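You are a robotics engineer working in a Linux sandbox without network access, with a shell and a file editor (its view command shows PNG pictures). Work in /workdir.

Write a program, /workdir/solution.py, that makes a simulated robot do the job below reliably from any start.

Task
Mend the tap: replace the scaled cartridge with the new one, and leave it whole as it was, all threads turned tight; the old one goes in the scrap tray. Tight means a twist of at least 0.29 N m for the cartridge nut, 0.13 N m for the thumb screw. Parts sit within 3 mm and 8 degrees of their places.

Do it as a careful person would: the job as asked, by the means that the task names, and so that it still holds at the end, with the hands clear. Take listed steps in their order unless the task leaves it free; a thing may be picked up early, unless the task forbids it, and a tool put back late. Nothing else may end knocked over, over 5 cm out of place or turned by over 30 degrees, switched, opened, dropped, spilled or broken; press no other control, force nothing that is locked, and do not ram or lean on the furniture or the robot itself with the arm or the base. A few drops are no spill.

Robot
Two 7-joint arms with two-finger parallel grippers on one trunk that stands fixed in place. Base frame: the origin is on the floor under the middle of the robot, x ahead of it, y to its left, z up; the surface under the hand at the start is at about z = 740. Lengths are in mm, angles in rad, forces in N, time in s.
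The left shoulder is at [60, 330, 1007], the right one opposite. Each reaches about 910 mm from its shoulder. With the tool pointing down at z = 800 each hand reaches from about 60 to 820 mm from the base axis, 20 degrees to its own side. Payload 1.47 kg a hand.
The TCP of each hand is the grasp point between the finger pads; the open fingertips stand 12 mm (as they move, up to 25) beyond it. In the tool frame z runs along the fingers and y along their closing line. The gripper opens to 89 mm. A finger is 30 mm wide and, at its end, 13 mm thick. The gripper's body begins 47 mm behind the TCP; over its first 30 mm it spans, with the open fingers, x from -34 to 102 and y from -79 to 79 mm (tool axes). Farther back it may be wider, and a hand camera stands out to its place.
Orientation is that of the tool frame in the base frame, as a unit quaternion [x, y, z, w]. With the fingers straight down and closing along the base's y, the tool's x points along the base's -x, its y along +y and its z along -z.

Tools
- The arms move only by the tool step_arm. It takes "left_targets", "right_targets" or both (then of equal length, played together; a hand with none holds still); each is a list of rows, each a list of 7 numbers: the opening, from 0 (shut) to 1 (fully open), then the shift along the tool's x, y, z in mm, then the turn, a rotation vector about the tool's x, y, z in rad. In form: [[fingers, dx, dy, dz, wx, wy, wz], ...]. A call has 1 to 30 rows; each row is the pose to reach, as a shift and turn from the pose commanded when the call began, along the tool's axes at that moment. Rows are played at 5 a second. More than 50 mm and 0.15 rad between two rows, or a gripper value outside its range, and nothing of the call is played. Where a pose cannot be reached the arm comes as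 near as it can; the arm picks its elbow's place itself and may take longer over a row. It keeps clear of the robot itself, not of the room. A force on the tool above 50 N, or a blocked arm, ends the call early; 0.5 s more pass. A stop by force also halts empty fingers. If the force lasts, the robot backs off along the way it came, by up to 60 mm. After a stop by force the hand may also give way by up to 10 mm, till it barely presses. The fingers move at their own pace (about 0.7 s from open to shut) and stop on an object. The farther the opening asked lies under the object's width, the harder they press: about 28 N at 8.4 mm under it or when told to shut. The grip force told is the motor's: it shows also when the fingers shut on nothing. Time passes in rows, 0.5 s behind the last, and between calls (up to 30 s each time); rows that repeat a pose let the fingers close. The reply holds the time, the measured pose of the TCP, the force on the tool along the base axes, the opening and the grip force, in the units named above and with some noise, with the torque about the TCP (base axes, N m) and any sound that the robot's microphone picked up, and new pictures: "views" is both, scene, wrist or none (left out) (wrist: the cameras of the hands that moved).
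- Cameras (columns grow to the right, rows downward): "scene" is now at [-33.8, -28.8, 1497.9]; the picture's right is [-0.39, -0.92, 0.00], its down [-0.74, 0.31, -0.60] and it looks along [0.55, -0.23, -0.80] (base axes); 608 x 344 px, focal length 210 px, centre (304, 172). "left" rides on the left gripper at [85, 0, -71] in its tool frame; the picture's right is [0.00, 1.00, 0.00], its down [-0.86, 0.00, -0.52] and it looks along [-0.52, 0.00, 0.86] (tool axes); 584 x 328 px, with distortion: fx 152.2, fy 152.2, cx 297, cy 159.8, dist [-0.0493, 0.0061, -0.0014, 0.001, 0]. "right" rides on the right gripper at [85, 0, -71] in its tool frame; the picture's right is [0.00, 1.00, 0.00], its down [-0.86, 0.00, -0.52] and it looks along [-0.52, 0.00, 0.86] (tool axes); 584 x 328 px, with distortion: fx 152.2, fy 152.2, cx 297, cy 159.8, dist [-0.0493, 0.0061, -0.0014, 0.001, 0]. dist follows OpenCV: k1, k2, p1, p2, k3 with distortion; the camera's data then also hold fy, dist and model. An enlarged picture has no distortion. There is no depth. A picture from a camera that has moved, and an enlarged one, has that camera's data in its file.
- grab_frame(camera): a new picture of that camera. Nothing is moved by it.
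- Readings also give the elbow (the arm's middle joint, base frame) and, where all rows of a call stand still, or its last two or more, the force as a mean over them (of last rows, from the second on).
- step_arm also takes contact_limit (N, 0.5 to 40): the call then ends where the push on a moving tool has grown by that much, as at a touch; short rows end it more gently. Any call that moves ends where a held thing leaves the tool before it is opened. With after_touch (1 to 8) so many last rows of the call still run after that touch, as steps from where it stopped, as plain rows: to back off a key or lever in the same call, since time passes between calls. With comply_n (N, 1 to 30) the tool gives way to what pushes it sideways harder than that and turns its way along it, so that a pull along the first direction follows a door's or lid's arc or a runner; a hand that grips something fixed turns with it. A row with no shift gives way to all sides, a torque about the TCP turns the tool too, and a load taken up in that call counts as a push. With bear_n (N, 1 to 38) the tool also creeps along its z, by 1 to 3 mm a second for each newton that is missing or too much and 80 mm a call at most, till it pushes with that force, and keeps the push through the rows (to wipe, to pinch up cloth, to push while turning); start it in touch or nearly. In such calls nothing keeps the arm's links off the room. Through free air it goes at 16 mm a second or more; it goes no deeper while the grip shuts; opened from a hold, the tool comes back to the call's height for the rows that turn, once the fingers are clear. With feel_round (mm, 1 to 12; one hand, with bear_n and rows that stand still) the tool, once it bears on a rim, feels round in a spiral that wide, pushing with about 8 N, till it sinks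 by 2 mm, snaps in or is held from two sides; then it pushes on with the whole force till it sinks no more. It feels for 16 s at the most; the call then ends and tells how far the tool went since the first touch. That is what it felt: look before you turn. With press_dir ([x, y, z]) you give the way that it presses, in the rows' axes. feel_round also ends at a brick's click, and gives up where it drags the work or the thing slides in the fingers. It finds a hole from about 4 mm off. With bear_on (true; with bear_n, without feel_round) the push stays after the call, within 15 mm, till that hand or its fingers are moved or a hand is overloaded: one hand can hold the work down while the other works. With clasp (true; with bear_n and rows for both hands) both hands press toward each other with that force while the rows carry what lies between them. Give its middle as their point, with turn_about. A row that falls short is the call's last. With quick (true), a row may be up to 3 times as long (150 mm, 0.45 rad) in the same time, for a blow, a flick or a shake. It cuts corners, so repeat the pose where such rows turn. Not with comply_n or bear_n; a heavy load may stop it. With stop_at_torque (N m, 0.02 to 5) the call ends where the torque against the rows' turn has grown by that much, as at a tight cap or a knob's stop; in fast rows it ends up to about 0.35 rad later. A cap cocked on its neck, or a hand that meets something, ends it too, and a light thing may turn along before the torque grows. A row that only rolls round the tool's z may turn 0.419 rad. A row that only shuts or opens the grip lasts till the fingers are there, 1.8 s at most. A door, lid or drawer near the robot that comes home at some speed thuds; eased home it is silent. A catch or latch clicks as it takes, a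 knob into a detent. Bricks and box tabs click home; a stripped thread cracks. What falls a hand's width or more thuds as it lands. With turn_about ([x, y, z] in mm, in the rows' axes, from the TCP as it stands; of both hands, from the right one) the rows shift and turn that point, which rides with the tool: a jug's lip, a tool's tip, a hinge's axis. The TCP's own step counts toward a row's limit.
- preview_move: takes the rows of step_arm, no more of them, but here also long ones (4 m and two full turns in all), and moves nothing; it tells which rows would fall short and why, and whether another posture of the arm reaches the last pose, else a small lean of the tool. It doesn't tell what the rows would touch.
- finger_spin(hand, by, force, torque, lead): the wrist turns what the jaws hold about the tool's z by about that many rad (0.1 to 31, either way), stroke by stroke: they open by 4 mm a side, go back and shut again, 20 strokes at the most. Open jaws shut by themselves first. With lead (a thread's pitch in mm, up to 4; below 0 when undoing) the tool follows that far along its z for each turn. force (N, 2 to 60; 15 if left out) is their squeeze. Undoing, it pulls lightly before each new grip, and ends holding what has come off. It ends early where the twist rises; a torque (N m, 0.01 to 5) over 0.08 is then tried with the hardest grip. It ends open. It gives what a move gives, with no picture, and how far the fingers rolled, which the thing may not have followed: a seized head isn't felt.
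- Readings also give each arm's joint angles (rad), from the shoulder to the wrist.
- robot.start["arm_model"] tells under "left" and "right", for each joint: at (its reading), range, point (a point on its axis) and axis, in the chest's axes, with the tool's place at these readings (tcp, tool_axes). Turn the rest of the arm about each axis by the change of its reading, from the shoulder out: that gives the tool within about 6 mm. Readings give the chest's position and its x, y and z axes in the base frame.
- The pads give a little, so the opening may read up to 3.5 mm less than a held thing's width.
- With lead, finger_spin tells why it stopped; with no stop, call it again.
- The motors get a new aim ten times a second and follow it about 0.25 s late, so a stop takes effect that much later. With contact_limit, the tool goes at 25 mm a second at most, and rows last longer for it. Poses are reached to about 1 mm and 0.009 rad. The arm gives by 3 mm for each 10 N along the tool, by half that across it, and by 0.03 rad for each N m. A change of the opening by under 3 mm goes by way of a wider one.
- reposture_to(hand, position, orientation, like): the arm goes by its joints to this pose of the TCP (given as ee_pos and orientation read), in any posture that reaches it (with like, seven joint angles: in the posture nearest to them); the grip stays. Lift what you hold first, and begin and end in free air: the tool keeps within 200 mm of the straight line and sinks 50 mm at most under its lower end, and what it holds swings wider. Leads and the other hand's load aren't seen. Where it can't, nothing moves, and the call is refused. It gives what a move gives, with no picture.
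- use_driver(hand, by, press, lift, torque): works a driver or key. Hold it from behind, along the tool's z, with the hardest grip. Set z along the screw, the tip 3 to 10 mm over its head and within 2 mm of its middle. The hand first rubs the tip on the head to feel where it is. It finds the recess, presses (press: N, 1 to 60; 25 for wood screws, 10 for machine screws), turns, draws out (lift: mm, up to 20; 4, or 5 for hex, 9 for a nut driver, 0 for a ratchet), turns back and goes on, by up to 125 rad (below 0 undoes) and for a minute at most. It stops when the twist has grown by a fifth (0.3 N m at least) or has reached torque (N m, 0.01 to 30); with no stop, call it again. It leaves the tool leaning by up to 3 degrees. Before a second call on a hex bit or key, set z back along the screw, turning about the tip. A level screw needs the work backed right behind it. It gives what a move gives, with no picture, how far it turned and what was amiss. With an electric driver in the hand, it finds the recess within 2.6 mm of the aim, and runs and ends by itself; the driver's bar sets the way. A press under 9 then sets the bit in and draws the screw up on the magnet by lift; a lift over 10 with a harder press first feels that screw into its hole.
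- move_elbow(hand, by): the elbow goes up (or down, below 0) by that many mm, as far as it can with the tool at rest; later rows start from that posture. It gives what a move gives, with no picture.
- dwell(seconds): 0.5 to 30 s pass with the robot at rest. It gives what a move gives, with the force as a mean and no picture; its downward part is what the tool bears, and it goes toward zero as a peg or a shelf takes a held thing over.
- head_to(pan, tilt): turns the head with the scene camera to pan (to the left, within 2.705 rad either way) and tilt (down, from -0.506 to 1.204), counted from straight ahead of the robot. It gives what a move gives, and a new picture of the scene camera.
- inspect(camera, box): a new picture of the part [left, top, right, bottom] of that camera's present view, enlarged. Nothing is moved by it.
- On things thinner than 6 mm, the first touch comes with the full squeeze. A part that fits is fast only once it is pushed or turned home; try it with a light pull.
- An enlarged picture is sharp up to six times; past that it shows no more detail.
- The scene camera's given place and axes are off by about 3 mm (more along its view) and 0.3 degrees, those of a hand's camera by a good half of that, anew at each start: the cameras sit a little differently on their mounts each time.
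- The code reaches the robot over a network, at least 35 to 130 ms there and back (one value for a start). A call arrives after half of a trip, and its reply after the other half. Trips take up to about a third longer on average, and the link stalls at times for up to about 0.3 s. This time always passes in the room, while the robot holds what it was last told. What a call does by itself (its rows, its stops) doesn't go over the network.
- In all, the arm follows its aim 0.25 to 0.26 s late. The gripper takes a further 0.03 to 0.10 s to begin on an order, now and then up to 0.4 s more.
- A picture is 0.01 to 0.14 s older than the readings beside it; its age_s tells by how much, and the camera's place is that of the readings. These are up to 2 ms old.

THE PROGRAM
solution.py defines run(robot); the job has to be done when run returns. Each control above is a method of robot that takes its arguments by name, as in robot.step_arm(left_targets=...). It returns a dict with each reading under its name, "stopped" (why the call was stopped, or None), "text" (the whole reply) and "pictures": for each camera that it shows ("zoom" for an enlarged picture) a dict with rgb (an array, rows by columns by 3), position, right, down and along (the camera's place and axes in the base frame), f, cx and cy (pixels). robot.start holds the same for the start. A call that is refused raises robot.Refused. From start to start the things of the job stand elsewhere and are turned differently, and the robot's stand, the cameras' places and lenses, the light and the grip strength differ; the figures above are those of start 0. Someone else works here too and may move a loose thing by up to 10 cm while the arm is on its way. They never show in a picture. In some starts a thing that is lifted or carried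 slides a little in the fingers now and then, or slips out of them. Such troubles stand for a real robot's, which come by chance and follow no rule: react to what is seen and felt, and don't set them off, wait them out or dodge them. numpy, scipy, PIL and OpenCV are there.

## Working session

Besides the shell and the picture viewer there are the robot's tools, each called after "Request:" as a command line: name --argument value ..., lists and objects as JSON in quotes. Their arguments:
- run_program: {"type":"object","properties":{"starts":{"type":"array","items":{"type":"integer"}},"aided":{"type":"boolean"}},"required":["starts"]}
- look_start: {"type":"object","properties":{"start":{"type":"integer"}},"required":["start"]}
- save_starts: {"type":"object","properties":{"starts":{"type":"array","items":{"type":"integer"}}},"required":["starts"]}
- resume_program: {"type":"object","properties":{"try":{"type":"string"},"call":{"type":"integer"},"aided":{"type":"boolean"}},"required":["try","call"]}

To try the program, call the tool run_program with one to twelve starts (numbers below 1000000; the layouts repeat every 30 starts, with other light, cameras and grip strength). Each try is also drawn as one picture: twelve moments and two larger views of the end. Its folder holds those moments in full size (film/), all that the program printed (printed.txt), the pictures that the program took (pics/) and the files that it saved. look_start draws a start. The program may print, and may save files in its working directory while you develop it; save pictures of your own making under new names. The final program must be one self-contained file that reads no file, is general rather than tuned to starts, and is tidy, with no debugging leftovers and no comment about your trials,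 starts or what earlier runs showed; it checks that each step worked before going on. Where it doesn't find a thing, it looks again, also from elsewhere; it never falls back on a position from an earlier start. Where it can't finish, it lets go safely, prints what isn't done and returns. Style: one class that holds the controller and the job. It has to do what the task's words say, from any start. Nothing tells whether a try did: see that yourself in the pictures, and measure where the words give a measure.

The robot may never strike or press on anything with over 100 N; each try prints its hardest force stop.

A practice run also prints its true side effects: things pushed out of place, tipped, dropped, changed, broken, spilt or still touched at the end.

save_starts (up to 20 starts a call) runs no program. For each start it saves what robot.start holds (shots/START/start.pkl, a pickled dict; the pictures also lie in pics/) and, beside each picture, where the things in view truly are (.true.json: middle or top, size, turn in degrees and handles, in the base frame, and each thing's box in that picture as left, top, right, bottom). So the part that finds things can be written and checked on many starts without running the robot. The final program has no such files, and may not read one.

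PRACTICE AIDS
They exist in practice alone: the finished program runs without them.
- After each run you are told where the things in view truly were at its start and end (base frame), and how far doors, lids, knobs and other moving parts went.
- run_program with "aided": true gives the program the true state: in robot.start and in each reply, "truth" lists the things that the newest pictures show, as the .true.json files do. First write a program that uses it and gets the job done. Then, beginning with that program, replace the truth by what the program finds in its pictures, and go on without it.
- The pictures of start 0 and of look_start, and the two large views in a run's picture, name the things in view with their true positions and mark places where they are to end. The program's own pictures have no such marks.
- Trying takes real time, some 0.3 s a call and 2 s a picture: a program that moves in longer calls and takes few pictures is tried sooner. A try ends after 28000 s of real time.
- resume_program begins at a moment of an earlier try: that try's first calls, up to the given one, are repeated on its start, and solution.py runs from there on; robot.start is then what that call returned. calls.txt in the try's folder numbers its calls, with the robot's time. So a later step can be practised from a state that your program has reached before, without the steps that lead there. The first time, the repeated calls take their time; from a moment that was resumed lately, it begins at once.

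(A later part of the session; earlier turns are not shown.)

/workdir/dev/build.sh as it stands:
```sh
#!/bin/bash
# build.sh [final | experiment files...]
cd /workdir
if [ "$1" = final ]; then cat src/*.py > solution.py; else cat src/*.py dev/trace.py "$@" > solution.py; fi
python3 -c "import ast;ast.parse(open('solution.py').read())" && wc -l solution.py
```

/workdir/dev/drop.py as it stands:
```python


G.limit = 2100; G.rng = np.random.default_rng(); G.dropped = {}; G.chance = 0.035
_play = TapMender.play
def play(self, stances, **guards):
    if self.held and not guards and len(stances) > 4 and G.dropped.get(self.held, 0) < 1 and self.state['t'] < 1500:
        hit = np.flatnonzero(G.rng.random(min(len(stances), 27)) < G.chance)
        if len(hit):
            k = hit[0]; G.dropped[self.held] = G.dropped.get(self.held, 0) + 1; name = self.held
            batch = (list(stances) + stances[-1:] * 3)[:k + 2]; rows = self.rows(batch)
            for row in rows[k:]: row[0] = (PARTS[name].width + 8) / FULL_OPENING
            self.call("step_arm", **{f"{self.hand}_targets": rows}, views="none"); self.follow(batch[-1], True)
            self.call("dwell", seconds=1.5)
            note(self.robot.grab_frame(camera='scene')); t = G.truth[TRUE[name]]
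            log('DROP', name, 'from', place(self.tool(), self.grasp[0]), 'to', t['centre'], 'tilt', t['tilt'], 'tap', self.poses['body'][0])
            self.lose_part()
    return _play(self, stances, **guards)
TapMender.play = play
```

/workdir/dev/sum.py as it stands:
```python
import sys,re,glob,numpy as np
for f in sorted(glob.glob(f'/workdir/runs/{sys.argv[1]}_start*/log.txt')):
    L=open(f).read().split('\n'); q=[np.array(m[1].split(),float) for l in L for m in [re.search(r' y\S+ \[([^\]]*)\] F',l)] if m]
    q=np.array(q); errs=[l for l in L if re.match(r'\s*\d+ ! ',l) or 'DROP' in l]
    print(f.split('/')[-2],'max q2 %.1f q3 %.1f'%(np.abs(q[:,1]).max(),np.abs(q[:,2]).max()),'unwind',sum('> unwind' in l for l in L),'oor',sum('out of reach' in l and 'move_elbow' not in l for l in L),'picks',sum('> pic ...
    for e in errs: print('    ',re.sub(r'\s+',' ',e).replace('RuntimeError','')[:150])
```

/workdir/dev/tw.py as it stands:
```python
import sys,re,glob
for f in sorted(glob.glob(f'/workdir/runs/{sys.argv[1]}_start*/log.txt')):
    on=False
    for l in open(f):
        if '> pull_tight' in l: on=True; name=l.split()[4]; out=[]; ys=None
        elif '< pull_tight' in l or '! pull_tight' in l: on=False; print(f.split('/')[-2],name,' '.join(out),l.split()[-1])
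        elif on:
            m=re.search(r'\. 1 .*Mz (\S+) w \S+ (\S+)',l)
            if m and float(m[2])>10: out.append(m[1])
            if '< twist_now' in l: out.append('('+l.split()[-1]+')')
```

```bash
cd /workdir; sed -n 521,1050p src/40_job.py
```

```text
        """Measure how the held part sits in the fingers; it may have slid down or swung about them."""
        solid, tool, others = SHAPES[self.held], self.tool(), self.things()
        expected = chain(tool, self.grasp)
        view = self.look(place(expected, solid.middle) - UP * 4, min(solid.size, 38) + 14)
        spin = 0.08 * (PARTS[self.held].angles is not None)
        pose, score = spot([view], solid, [expected], level_shifts(1.5, 0.5), (0.8, 0.6, 0.3, 0.005, 0.02, spin),
                           others, tool[1], count=2)
        pads = place(tool, UP * 15)
        swings = [turn(tool[1][:, 1] * angle) for angle in np.arange(-4, 5) * 0.1]
        poses = [(pads + swing @ (expected[0] - pads), swing @ expected[1]) for swing in swings]
        shifts = np.array([tool[1][:, 0] * x - UP * z for z in np.arange(-3, 26, 1.0) for x in np.arange(-4, 5, 1.0)])
        slid, slid_score = spot([view], solid, poses, shifts, (2, 0.6, 3, 0.01, 0.1, spin), others, tool[1], count=6)
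        if slid_score > score + 0.08:
            pose, score = slid, slid_score
        self.grasp = chain(inverse(tool), pose)
        return score

    # ------------------------------------------------------------ handling

    def slant_for(self, name, grasp):
        """How a part's axis is to lean when it is put down: upright if the hand can lean that far, else lying.
        A lever that was upside down is stood on the tip of its arm, past the point where it falls upright."""
        angle = angle_in(grasp)
        if angle < (STEEPEST if self.hand == "left" else 0.7):
            return 0.0
        if angle > PI / 2 + STEEPEST:
            return PI
        return angle - 1.3 if name == "lever" else PI / 2

    def ways_to_grip(self, name, pose):
        """Lists of tool poses that hold a part, the best first. The left hand takes one that doesn't stand
        with a lean toward its top, so that it can be stood up; failing that, from straight above."""
        data = PARTS[name]
        tip = tip_depth(data.width)
        if lean(pose) < 0.45:
            if data.angles:
                seat = self.seat(name)
                roll_at_seat = bearing(-seat[1][:, 0]) - self.middle_yaw(seat[0])
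                angles = [angle for angle in data.angles if abs(wrap(roll_at_seat + angle)) < ROLL_LIMIT]
            else:
                angles = np.add(ALL_ROUND, bearing(local(pose, pose[0] - level(self.aims[self.hand][5]))))
            return [[chain(pose, (UP * (data.tips + higher + tip), turn_z(angle) @ FACING))
                     for higher in (0, 3, 6) for angle in angles]]
        if name == "lever" and abs(pose[1][2, 1]) > 0.35:
            return []
        if lean(pose) < 2.8:
            directions = [bearing(pose[1][:, 2])]
        else:
            directions = [bearing(-pose[1][:, 0])] if name == "lever" else np.arange(12) * PI / 6

        def tools(tilt, directions):
            def merit(entry):
                grasp = chain(inverse(tool(directions[0], *entry)), pose)
                return min(15 - abs(entry[0]), entry[1]) - overhang(name, grasp, self.slant_for(name, grasp))

            def tool(direction, x, depth):
                axes = turn_z(direction) @ turn_y(tilt) @ FACING
                return place(pose, UP * data.waist) - axes @ [x, 0, tip - depth], axes

            return [tool(direction, *entry) for entry in sorted(PAD_POINTS, key=merit, reverse=True)
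                    for direction in directions]

        from_above = tools(0.0, [direction + back for back in (0, PI) for direction in directions][:12])
        if self.hand == "right" or name == "old":
            return [from_above]
        return [tools(0.6, directions) + tools(0.48, directions), from_above]

    def grip_for(self, name, pose, *ignore):
        """The best pose of the tool at a part that leaves the fingers room, and how much wider they may open."""
        width = PARTS[name].width
        for tools in self.ways_to_grip(name, pose):
            tools = [tool for tool in tools if self.reaches(tool)]
            for margin, play in ((2.5, 16), (1.2, 16), (1.2, 8), (-0.5, 6)):
                shut = 0.0 if self.on_tap(pose[0]) else margin
                for tool in tools:
                    if all(self.clearance((place(tool, -UP * back), tool[1]), width + gap, (name, *ignore)) > least
                           for back, gap, least in ((0, 0, shut), (0, play, margin), (25, play, margin))):
                        return tool, play
        return None, None

    def nudge(self, name, pose):
        """Push a part into the open with the shut fingers; a lever that lies on edge is pushed over."""
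        def path(way, depth, roll):
            upper = points[points[:, 2] > top - depth - 2] - centre
            behind = (upper[np.abs(upper @ np.cross(UP, way)) < 20] @ way).min(initial=0) - 19
            start = at(centre + way * behind, top - depth + tip_depth(0))
            return [(start + way * far, turn_z(bearing(way) + roll) @ FINGERS_DOWN) for far in (0, 16, 32, 48)]

        def merit(choice):
            way, depth, _ = choice
            if not all(self.reaches(tool) and self.clearance(tool, 0, (name,)) > 1 for tool in path(*choice)):
                return -np.inf
            rooms = [min(self.gap(points + way * far + UP * 3, (name,)), 25) for far in (8, 22, 44)]
            far_out = max(apart(centre + way * 44, self.shoulders[self.hand]) - 630, 0)
            return (sum(rooms) + 12 * min(*rooms, 0) + depth - far_out + 80 * on_edge * way @ pose[1][:, 2]
                    + self.dice.uniform(0, 12))

        points, centre = place(pose, SHAPES[name].points), place(pose, UP * PARTS[name].waist)
        top, on_edge = points[:, 2].max(), name == "lever" and 0.45 < lean(pose) < 2.7
        choices = [(level(angle), depth, roll) for angle in np.arange(24) * PI / 12 for depth in (13, 8.5, 5)
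                   for roll in np.arange(4) * PI / 2]
        merits = list(map(merit, choices))
        if max(merits) > -np.inf:
            start, *_, end = path(*choices[np.argmax(merits)])
            self.travel(raised(start, 20), 0)
            if not self.move(start, stride=5, contact_limit=3):
                self.move(end, stride=3, contact_limit=6)
                self.poses[name] = pose[0] + 0.9 * at(self.tool()[0] - start[0], 0), pose[1]
            self.shift(up=45, stride=10)

    def make_room(self, name, pose):
        """Move away a loose part that is in the fingers' way; if there is none, push the part into the open."""
        for other in ("lever", "dome", "nut", "new"):
            its = self.poses.get(other)
            if (other != name and its and apart(its[0], pose[0]) < 130 and not self.on_tap(its[0])
                    and self.grip_for(other, its)[0] and self.grip_for(name, pose, other)[0]):
                self.take(other, self.locate(other))
                return self.park()
        self.nudge(name, pose)

    def pick_up(self, name, pose):
        data = PARTS[name]
        tool, play = self.grip_for(name, pose)
        self.misses += 1
        if tool is None or (self.misses > 2 and not self.on_tap(pose[0])):
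            self.misses = 0
            (self.nudge if tool else self.make_room)(name, pose)
            raise RuntimeError(f"the fingers had no room at the {data.label}")
        inner = local(tool, place(pose, SHAPES[name].points))
        before = place(tool, -UP * (tip_depth(data.width) - inner[np.abs(inner[:, 0]) < 20, 2].min() + 8)), tool[1]
        self.travel(before, data.width + play)
        if self.move(tool, stride=5, contact_limit=5):
            self.shift(up=2.5)
        grasp = chain(inverse(self.tool()), pose)
        self.grip(0)
        if not data.width - 5 < self.reading("width") < data.width + 4.5:
            raise RuntimeError(f"the fingers did not close on the {data.label}")
        self.hold(name, grasp)

    def hold(self, name, grasp):
        """Note a part as held; the fingers have centred it and set its axis square to their closing line."""
        centre = middle_of(name, grasp) * [1, 0, 1]
        axis = grasp[1][:, 2] * [1, 0, 1]
        axes = turn(np.cross(grasp[1][:, 2], axis / np.linalg.norm(axis))) @ grasp[1]
        self.held, self.grasp = name, (centre - axes[:, 2] * SHAPES[name].middle[2], axes)
        self.poses.pop(name, None)
        self.fallen.discard(name)
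        self.misses = 0

    def clear_over(self, tool, least):
        """The lowest pose straight over this one, by least or more, at which the hand and its part are clear."""
        poses = [raised(tool, height) for height in np.arange(least, 95, 2.0)]
        return next((pose for pose in poses if self.clearance(pose) > 8), poses[-1])

    def lift(self):
        if self.move(self.clear_over(pose_of(self.aims[self.hand]), 15), stride=6, contact_limit=35):
            raise RuntimeError(f"the {PARTS[self.held].label} is stuck")

    def let_go(self):
        """Open the fingers and draw back; the part stays where it is."""
        name, tool = self.held, self.tool()
        pose = self.poses[name] = chain(tool, self.grasp)
        self.held = None
        self.move((tool[0] + UP * 0.3, pose_of(self.aims[self.hand])[1]))
        self.grip(PARTS[name].width + 14)
        self.draw_back(tip_depth(PARTS[name].width) - local(tool, place(pose, SHAPES[name].points))[:, 2].min() + 8)

    def draw_back(self, distance):
        tool = pose_of(self.aims[self.hand])
        self.move(self.within_reach((place(tool, -UP * distance), tool[1]), tool[0][2]), stride=20)

    def hand_pose(self, point, yaw, slant=0.0):
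        return raised(tool_at_rest(self.held, self.grasp, point, yaw, slant), overhang(self.held, self.grasp, slant))

    def yaw_at(self, point, slant, hover, margin, ignore=(), regrip=False):
        """A yaw with which the hand can rest its part on a point, if need be to grip it anew, or None."""
        middle = self.middle_yaw(point)
        steep = abs(angle_in(self.grasp) - slant) > 0.4
        wish = middle if steep else self.aims[self.hand][5]
        for yaw in sorted(middle + np.linspace(-2.6, 2.6, 15), key=lambda yaw: abs(yaw - wish)):
            tool = raised(self.hand_pose(point, yaw, slant), hover)
            if (self.reaches(tool) and not (steep and (self.stretch(tool) < 300 or abs(yaw - middle) > 1.9))
                    and self.clearance(tool, PARTS[self.held].width + 14, ignore) > margin
                    and (not regrip or self.could_regrip(resting(self.held, point, tool[1] @ self.grasp[1])))):
                return yaw
        return None

    def could_regrip(self, pose):
        """Whether the hand would get its best grip on the held part if that lay so, or a little turned."""
        origin, axes = raised(self.ways_to_grip(self.held, pose)[0][0], 20)
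        tools = [(origin, turn_z(angle) @ axes) for angle in (-0.4, 0, 0.4)]
        return all(self.reaches(tool) and self.clearance(tool, PARTS[self.held].width + 16, empty=True) > 8 for tool in tools)

    def free_spots(self, name):
        """Points on the bare mat with room for a part and the fingers, the nearest to the tap first."""
        bare = self.mat.copy()
        for solid, pose in self.things("leaflet"):
            corners = (place(pose, solid.extremes)[:, :2] - self.grid[0, 0, :2]) / apart(self.grid[0, 0], self.grid[0, 1])
            bare &= cv2.fillConvexPoly(np.ones(bare.shape, np.uint8), cv2.convexHull(corners.astype(np.int32)), 0) > 0
        room = cv2.distanceTransform(np.pad(bare, 1).astype(np.uint8), cv2.DIST_L2, 5)[1:-1:5, 1:-1:5].ravel() * 3
        points, need = self.grid[::5, ::5].reshape(-1, 3), 52
        owner = self.shoulders["right" if name == "old" else "left"]
        tap = self.poses["body"][0]
        cost = (np.linalg.norm(points - tap, axis=1) + 3 * np.maximum(70 - room, 0) + 2 * np.maximum(tap[0] - 170 - points[:, 0], 0)
                + 4 * np.maximum(points[:, 0] - tap[0], 0))
        return [points[i] for i in np.argsort(cost) if room[i] > need and 250 < apart(points[i], owner) < 690]

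    def is_bare(self, points):
        """Whether the mat shows at these points, as far as they are in sight."""
        view = self.look(points.mean(0), 90)
        points = points[in_sight(view, points, self.things() + self.held_thing())]
        return len(points) < 10 or lookup(colour_map(view, "green"), project(view, points)).mean() > 0.8

    def set_down(self, point, yaw, slant=0.0):
        self.travel(raised(self.hand_pose(point, yaw, slant), 22))
        self.in_hand()
        tool = self.hand_pose(point, yaw, slant)
        self.move(raised(tool, 12), stride=10, contact_limit=4)
        self.move(raised(tool, -8), stride=3, contact_limit=2.5)
        name = self.held
        self.let_go()
        axes = self.poses[name][1] @ turn_y(0.1 * (name == "lever"))
        self.poses[name] = resting(name, point, axes)

    def park(self):
        """Put the held part down: the screw in its socket, the old cartridge in the tray, else on the mat."""
        slant = self.slant_for(self.held, self.grasp)
        if self.held == "screw" and slant == 0 and self.hand == "left":
            self.put_in_socket()
        elif self.held == "old" and self.hand == "right":
            self.put_in_tray(slant)
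        else:
            self.put_on_mat(slant)

    def put_on_mat(self, slant):
        tried = []
        for point in self.free_spots(self.held):
            if any(apart(point, other) < 35 for other in tried):
                continue
            tried.append(point)
            yaw = self.yaw_at(point, slant, 14, 10, regrip=slant >= PI / 2 and self.held != "old")
            if yaw is not None:
                self.travel(raised(self.hand_pose(point, yaw, slant), 50))
                if self.is_bare(point + level_shifts(40, 5)):
                    return self.set_down(point, yaw, slant)
        raise RuntimeError(f"there is no free place for the {PARTS[self.held].label}")

    def find_tray(self):
        self.last_seen["tray"] = self.poses.get("tray", self.poses["body"])[0]
        pose = next(self.search("tray"), None)
        if pose is None:
            raise RuntimeError("the scrap tray was not found")
        self.poses["tray"] = pose

    def put_in_tray(self, slant):
        def aim():
            middle, shoulder = place(self.poses["tray"], UP * 4), self.shoulders[self.hand]
            return middle + level(bearing(shoulder - middle)) * np.clip(apart(shoulder, middle) - 680, 0, 22)

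        for _ in range(3):
            yaws = (self.yaw_at(aim(), slant, 10, 4, ignore) for ignore in ((), ("tray",)))
            yaw = next((yaw for yaw in yaws if yaw is not None), None)
            if yaw is None:
                raise RuntimeError("the scrap tray is out of reach")
            self.travel(raised(self.hand_pose(aim(), yaw, slant), 55))
            view = self.look(aim(), 110)
            pose = spot([view], SHAPES["tray"], [self.poses["tray"]], level_shifts(24, 3), (10, 10, 0, 0, 0, 0.2),
                        self.held_thing())[0]
            if colour_share(view, SHAPES["tray"], pose, self.held_thing()) > 0.8:
                self.poses["tray"] = pose
                return self.set_down(aim(), yaw, slant)
            self.find_tray()
        raise RuntimeError("the scrap tray does not show where it was seen")

    def lower_into(self, tool, entry, force):
        """Lower the held part along a vertical to a pose of the tool. Gives how far short of it the tool stopped."""
        if not self.move(raised(tool, entry + 2.5), stride=5, contact_limit=force):
            self.move(raised(tool, -4), stride=3, contact_limit=force)
        return self.tool()[0][2] - tool[0][2]

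    def fit_socket(self, view, guess):
        return spot([view], SHAPES["socket"], [guess], level_shifts(14, 1), (3, 3, 0.2, 0, 0, 0),
                    self.things("socket", "screw"))

    def find_socket(self):
        """Find the kit board, and the screw's socket at one of its ends."""
        for board in self.search("board"):
            self.poses["board"] = board
            guesses = [(place(spun(board, angle), SOCKET_ON_BOARD), np.eye(3)) for angle in (0, PI)]
            pose, score = max((self.fit_socket(self.look(guess[0], 40), guess) for guess in guesses), key=lambda fit: fit[1])
            if score > SURE:
                self.poses["socket"] = pose
                return
        raise RuntimeError("the socket for the thumb screw was not found")

    def socket_in_place(self):
        """Measure the socket from close by. Where the held screw hides it, only the touch can tell."""
        socket = self.poses["socket"]
        view = self.look(socket[0] + UP * 12, 30)
        pose, score = self.fit_socket(view, socket)
        if score > CONVINCING:
            self.poses["socket"] = pose
        return score > CONVINCING or in_sight(view, place(socket, SHAPES["socket"].points), self.held_thing()).mean() < 0.6

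    def put_in_socket(self):
        """Stand the screw in its socket, and let go only when it has sunk in."""
        for attempt in range(12):
            yaw = self.yaw_at(self.poses["socket"][0] + UP * SCREW_IN_SOCKET, 0.0, 7, 2, ("socket",))
            if yaw is None:
                raise RuntimeError("there is no room for the hand at the socket")
            self.travel(raised(self.hand_pose(self.poses["socket"][0], yaw), 32))
            if not self.socket_in_place():
                self.find_socket()
                continue
            self.in_hand()
            aside = level(2.4 * attempt) * 0.45 * np.sqrt(attempt)
            point = self.poses["socket"][0] + UP * SCREW_IN_SOCKET
            if self.lower_into(self.hand_pose(point + aside, yaw), 13, 3) < 7.5:
                self.let_go()
                self.poses["screw"] = point, np.eye(3)
                return
            self.shift(up=18, stride=10)
        raise RuntimeError("the thumb screw did not go into its socket")

    def take(self, name, pose):
        if self.on_tap(pose[0]) and PARTS[name].pitch and lean(pose) < 0.1:
            self.unscrew(name, pose[0][2] - self.seat(name)[0][2])
        else:
            self.pick_up(name, pose)
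        self.lift()

    # ------------------------------------------------------------ threads

    def take_thread(self, name, height, way):
        """Shut the fingers on a threaded part with the wrist wound back; gives the stroke that it has that way."""
        data = PARTS[name]
        centre = place(self.seat(name), UP * (max(height, 0) + data.tips + tip_depth(data.width)))
        if apart(self.tool()[0], centre) > 4 or self.tool()[0][2] > centre[2] + 8:
            above = at(centre, self.seat(name)[0][2] + SHAPES[name].points[:, 2].max() + height + 32)
            self.travel((above, turn_z(self.middle_yaw(centre) - way * 2.4) @ FINGERS_DOWN), data.width + 12)
            if self.move((centre, pose_of(self.aims[self.hand])[1]), stride=5, contact_limit=5):
                raise RuntimeError(f"something is in the way at the {data.label}")
        else:
            self.grip(data.width + 10)
        start = self.aims[self.hand]
        wound = np.r_[centre, 0, 0, start[5] - way * ROLL_LIMIT - self.reading("joint angles")[6]]
        self.play([np.r_[wound[:5], start[5]]] + between(np.r_[wound[:5], start[5]], wound, 40))
        self.grip(0)
        if abs(self.reading("width") - data.width + 1) > 4:
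            raise RuntimeError(f"the fingers did not close on the {data.label}")
        return way * ROLL_LIMIT - self.reading("joint angles")[6]

    def unscrew(self, name, height):
        """Turn a part out, stroke by stroke, until a light pull finds it free."""
        data = PARTS[name]
        for _ in range(12):
            stroke = self.take_thread(name, height, 1)
            grasp = chain(inverse(self.tool()), raised(self.seat(name), height))
            rise, low = data.pitch * stroke / (2 * PI), self.aims[self.hand][2]
            self.shift(up=rise + 2.5, roll=stroke, hold=2)
            if self.reading("mean force")[2] > -2.5:
                self.shift(up=3, hold=2)
                if self.reading("mean force")[2] > -2.5:
                    return self.hold(name, grasp)
            rise = min(rise, max(data.loose - height, 0))
            self.shift(up=low + rise - self.aims[self.hand][2])
            height += rise
        raise RuntimeError(f"the {data.label} does not come off")

    def pull_tight(self, name, height):
        """Turn on in small steps and measure the twist; tells whether it has got well over what counts as tight."""
        tight, twists = PARTS[name].tight, []
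        self.take_thread(name, height, -1)
        for _ in range(20):
            self.shift(roll=-0.05)
            twists.append(self.reading("moment")[2])
            if sum(twist > 1.5 * tight + 0.04 for twist in twists) >= 3:
                return True
        return sorted(twists)[-3] > tight + 0.09 or np.mean(twists[-12:]) > tight + 0.025

    def screw_home(self, name):
        data = PARTS[name]
        height = data.loose
        for count in range(11):
            stroke = self.take_thread(name, height, -1)
            yaw = self.aims[self.hand][5]
            stopped = self.shift(roll=stroke, bear_n=4, stop_at_torque=0.12 + 0.45 * data.tight)
            height = max(height + data.pitch * (self.aims[self.hand][5] - yaw) / (2 * PI), 0)
            self.shift(up=self.tool()[0][2] - self.aims[self.hand][2])
            if (stopped or count > 5) and self.pull_tight(name, height):
                self.grip(data.width + 14)
                return self.draw_back(25)
        raise RuntimeError(f"the {data.label} does not come tight")

    # ------------------------------------------------------------ the steps

    def prepare(self):
        """Make sure of the tray, the socket and the new cartridge before the tap is opened."""
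        if "tray" not in self.poses:
            self.find_tray()
        if "socket" not in self.poses:
            self.find_socket()
        self.set_aside("new")

    def is_parked(self, name, pose):
        x, y, z = local(self.poses["tray"], middle_of(name, pose))
        in_tray = abs(x) < TRAY[1][0] - 5 and abs(y) < TRAY[1][1] - 5 and z < 42
        from_socket = apart(pose[0], self.poses["socket"][0])
        if name == "old":
            return in_tray and name not in self.fallen
        if name == "screw":
            return from_socket < 6 and lean(pose) < 0.3
        return lean(pose) < 0.2 and not in_tray and from_socket > 36 and apart(pose[0], self.poses["body"][0]) > 90

    def set_aside(self, name):
        """Bring a part to its place off the tap, and see it there."""
        for _ in range(7):
            pose = self.locate(name)
            if self.is_parked(name, pose):
                return
            self.take(name, pose)
            self.park()
        raise RuntimeError(f"the {PARTS[name].label} does not stay where it is put")

    def scrap_old(self):
        self.find_tray()
        self.set_aside("old")

    def fetch(self, name):
        """Take a part upright into the left hand, standing it up or passing it over first."""
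        for _ in range(7):
            pose = self.locate(name)
            self.take(name, pose)
            if lean(pose) < 0.45 and self.hand == "left":
                return
            self.park()
        raise RuntimeError(f"the {PARTS[name].label} could not be stood up")

    def insert(self, name):
        """Lower the held part onto the tap until it has entered, feeling round where it lands on a rim."""
        data, seat = PARTS[name], self.seat(name)
        yaw = self.middle_yaw(seat[0]) + (2.4 if data.pitch else -2.2)

        def home():
            return chain(seat, inverse(self.grasp)) if data.angles else self.hand_pose(seat[0], yaw)

        for attempt in range(4):
            self.travel(self.clear_over(home(), data.entry + 10))
            self.in_hand()
            tool = chain(spun(seat, (0, 0, 0.05, -0.05)[attempt]), inverse(self.grasp)) if data.angles else home()
            short = self.lower_into(tool, data.entry, 5)
            if short > data.loose + 2.8:
                self.shift(hold=2, bear_n=8, feel_round=2 + attempt)
                short = self.tool()[0][2] - tool[0][2]
            if -3.3 < short < data.loose + 2.8:
                return
            self.lift()
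        self.park()
        self.watch_tap()
        raise RuntimeError(f"the {data.label} does not go on")

    def sits(self, name):
        """Look whether a part sits home on the tap, straight and turned right; in doubt, from a second side too.
        The lever's arm may sag until the screw holds it."""
        data, seat, views = PARTS[name], self.seat(name), []
        dips, tilt, play = ((0, 0.07), 0.04, 4.0) if name == "lever" else ((0,), 0.02, 2.2)
        while len(views) < 2:
            views.append(self.look_at(name, seat, bearing(-seat[1][:, 0]) if data.angles else None, shun=views))
            pose, score = spot(views, SHAPES[name], [(seat[0], seat[1] @ turn_y(dip)) for dip in dips],
                               np.arange(-2, data.entry + 4, 0.7)[:, None] * UP, (0.4, 0.4, 3, tilt, tilt, 0.1),
                               self.things(name), count=5)
            self.poses[name] = pose
            turned = abs(turn_of(pose[1] @ seat[1].T)[2]) if data.angles else 0
            if score > CONVINCING and abs(pose[0][2] - seat[0][2]) < play and lean(pose) < 0.12 and turned < 0.11:
                return True
        return False

    def put_on(self, name):
        data = PARTS[name]
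        self.fetch(name)
        self.insert(name)
        if name == "dome":
            self.shift(hold=6, bear_n=24)
        self.let_go()
        if data.pitch:
            self.screw_home(name)
        if not self.sits(name):
            raise RuntimeError(f"the {data.label} does not sit right")

    def lay_aside(self):
        """Rest the held part on the mat just as it is held."""
        for point in self.free_spots(self.held)[:1]:
            self.set_down(point, self.middle_yaw(point), angle_in(self.grasp))

    def touch_down(self):
        self.shift(up=self.table - self.tool()[0][2], stride=5, contact_limit=3)

    def make_safe(self):
        """After a failed step: put down what is held, open the fingers and draw back."""
        for actions in ((self.lift, self.park), (self.lift, self.lay_aside), (self.touch_down,), (self.let_go,)):
            with suppress(RuntimeError, self.robot.Refused):
                for action in actions if self.held else ():
                    action()
        with suppress(RuntimeError, self.robot.Refused):
            self.grip(max(self.reading("width") + 14, 30))
            self.draw_back(40)

    def work(self):
        steps = [("survey the table", self.survey, ()), ("check the new cartridge", self.prepare, ())]
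        steps += [(f"take off the {PARTS[name].label}", self.set_aside, (name,)) for name in ("screw", "lever", "dome", "nut")]
        steps += [("put the old cartridge in the scrap tray", self.scrap_old, ())]
        steps += [(f"fit the {PARTS[name].label}", self.put_on, (name,)) for name in ("new", "nut", "dome", "lever", "screw")]
        for index, (title, step, arguments) in enumerate(steps):
            for _ in range(10):
                try:
                    step(*arguments)
                    break
                except (RuntimeError, self.robot.Refused) as trouble:
                    print(f"Trying to {title}: {trouble}.")
                    self.make_safe()
            else:
                print("Not done: " + "; ".join(title for title, _, _ in steps[index:]) + ".")
                break
        else:
            print("The tap is mended.")
        self.stand_by()


def run(robot):
    TapMender(robot).work()
```

```bash
cd /workdir; cp -r src src_bak3; python3 dev/sum.py 029 | cut -c1-200 | head -40; python3 dev/tw.py 029 | cut -c1-200 | head -30; dev/build.sh dev/drop.py
```

```text
029_start1001 max q2 1.1 q3 2.9 unwind 2 oor 0 picks 10 feel 2 lower 7 The tap is mended.
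      357 ! put_on ('the new cartridge slipped out of the fingers')
029_start1005 max q2 1.0 q3 2.3 unwind 3 oor 0 picks 9 feel 1 lower 6 The tap is mended.
029_start1007 max q2 1.0 q3 2.2 unwind 2 oor 0 picks 10 feel 1 lower 6 The tap is mended.
029_start1011 max q2 1.1 q3 2.1 unwind 2 oor 0 picks 8 feel 1 lower 6 The tap is mended.
029_start1017 max q2 1.0 q3 1.2 unwind 2 oor 0 picks 8 feel 1 lower 6 The tap is mended.
029_start1027 max q2 1.1 q3 2.2 unwind 1 oor 0 picks 8 feel 1 lower 6 The tap is mended.
029_start1037 max q2 1.2 q3 2.9 unwind 2 oor 0 picks 10 feel 0 lower 6 The tap is mended.
029_start1038 max q2 1.2 q3 2.4 unwind 3 oor 0 picks 8 feel 0 lower 6 The tap is mended.
029_start1044 max q2 1.5 q3 2.3 unwind 3 oor 0 picks 10 feel 0 lower 6 The tap is mended.
029_start1055 max q2 1.2 q3 1.7 unwind 0 oor 0 picks 8 feel 1 lower 6 The tap is mended.
029_start29 max q2 1.4 q3 1.4 unwind 2 oor 0 picks 8 feel 0 lower 6 The tap is mended.
029_start50 max q2 1.1 q3 2.3 unwind 3 oor 0 picks 10 feel 1 lower 6 The tap is mended.
029_start1001 nut -0.03 0.52 0.48 0.4 0.33 0.25 0.19 0.67 True
029_start1001 screw -0.1 0.22 0.23 0.22 0.19 0.3 0.21 0.23 0.33 0.38 True
029_start1005 nut 0.17 0.45 0.44 0.32 0.29 0.15 0.11 0.61 0.62 0.5 True
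029_start1005 screw 0.0 0.1 0.18 0.28 0.23 0.25 0.35 True
029_start1007 nut -0.07 0.1 0.02 0.2 0.38 0.57 0.56 0.47 0.4 0.36 0.31 0.25 0.56 True
029_start1007 screw 0.09 0.13 0.14 0.17 0.18 0.19 0.28 0.23 0.28 0.2 0.38 True
029_start1011 nut 0.04 0.36 0.35 0.21 0.38 0.56 0.63 0.75 True
029_start1011 screw 0.1 0.32 0.22 0.32 0.19 0.21 0.2 0.33 True
029_start1017 nut 0.07 0.17 0.27 0.33 0.21 0.19 0.4 0.44 0.38 0.78 0.57 0.5 True
029_start1017 screw 0.03 0.31 0.19 0.21 0.14 0.29 0.27 True
029_start1027 nut 0.28 0.3 0.2 0.05 0.61 0.6 0.54 True
029_start1027 screw -0.07 0.26 0.21 0.31 0.25 True
029_start1037 nut 0.05 0.55 0.57 0.52 True
029_start1037 screw -0.02 0.28 0.22 0.27 0.16 0.28 True
029_start1038 nut -0.27 0.39 0.29 0.13 0.35 0.64 0.31 0.38 0.43 0.27 0.28 0.19 0.27 0.66 0.61 True
029_start1038 screw 0.1 0.3 0.18 0.19 0.25 0.29 True
029_start1044 nut 0.18 0.31 0.39 0.39 0.54 0.56 0.41 0.43 0.34 0.31 0.14 0.54 True
029_start1044 screw 0.04 0.27 0.29 0.31 True
029_start1055 nut 0.03 0.16 0.23 0.19 0.43 0.41 0.31 0.33 0.37 0.35 0.48 0.52 0.43 0.46 0.4 0.27 0.23 0.37 0.59 True
029_start1055 screw 0.03 0.09 0.22 0.13 0.27 0.23 0.28 0.28 True
029_start29 nut 0.12 0.49 0.16 0.34 0.39 0.34 0.59 0.59 True
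029_start29 screw -0.02 0.19 0.19 0.13 0.18 0.35 0.28 0.36 True
029_start50 nut -0.03 0.3 0.39 0.5 0.49 0.66 True
029_start50 screw -0.01 0.15 0.14 0.24 0.26 0.28 True
1817 solution.py
```

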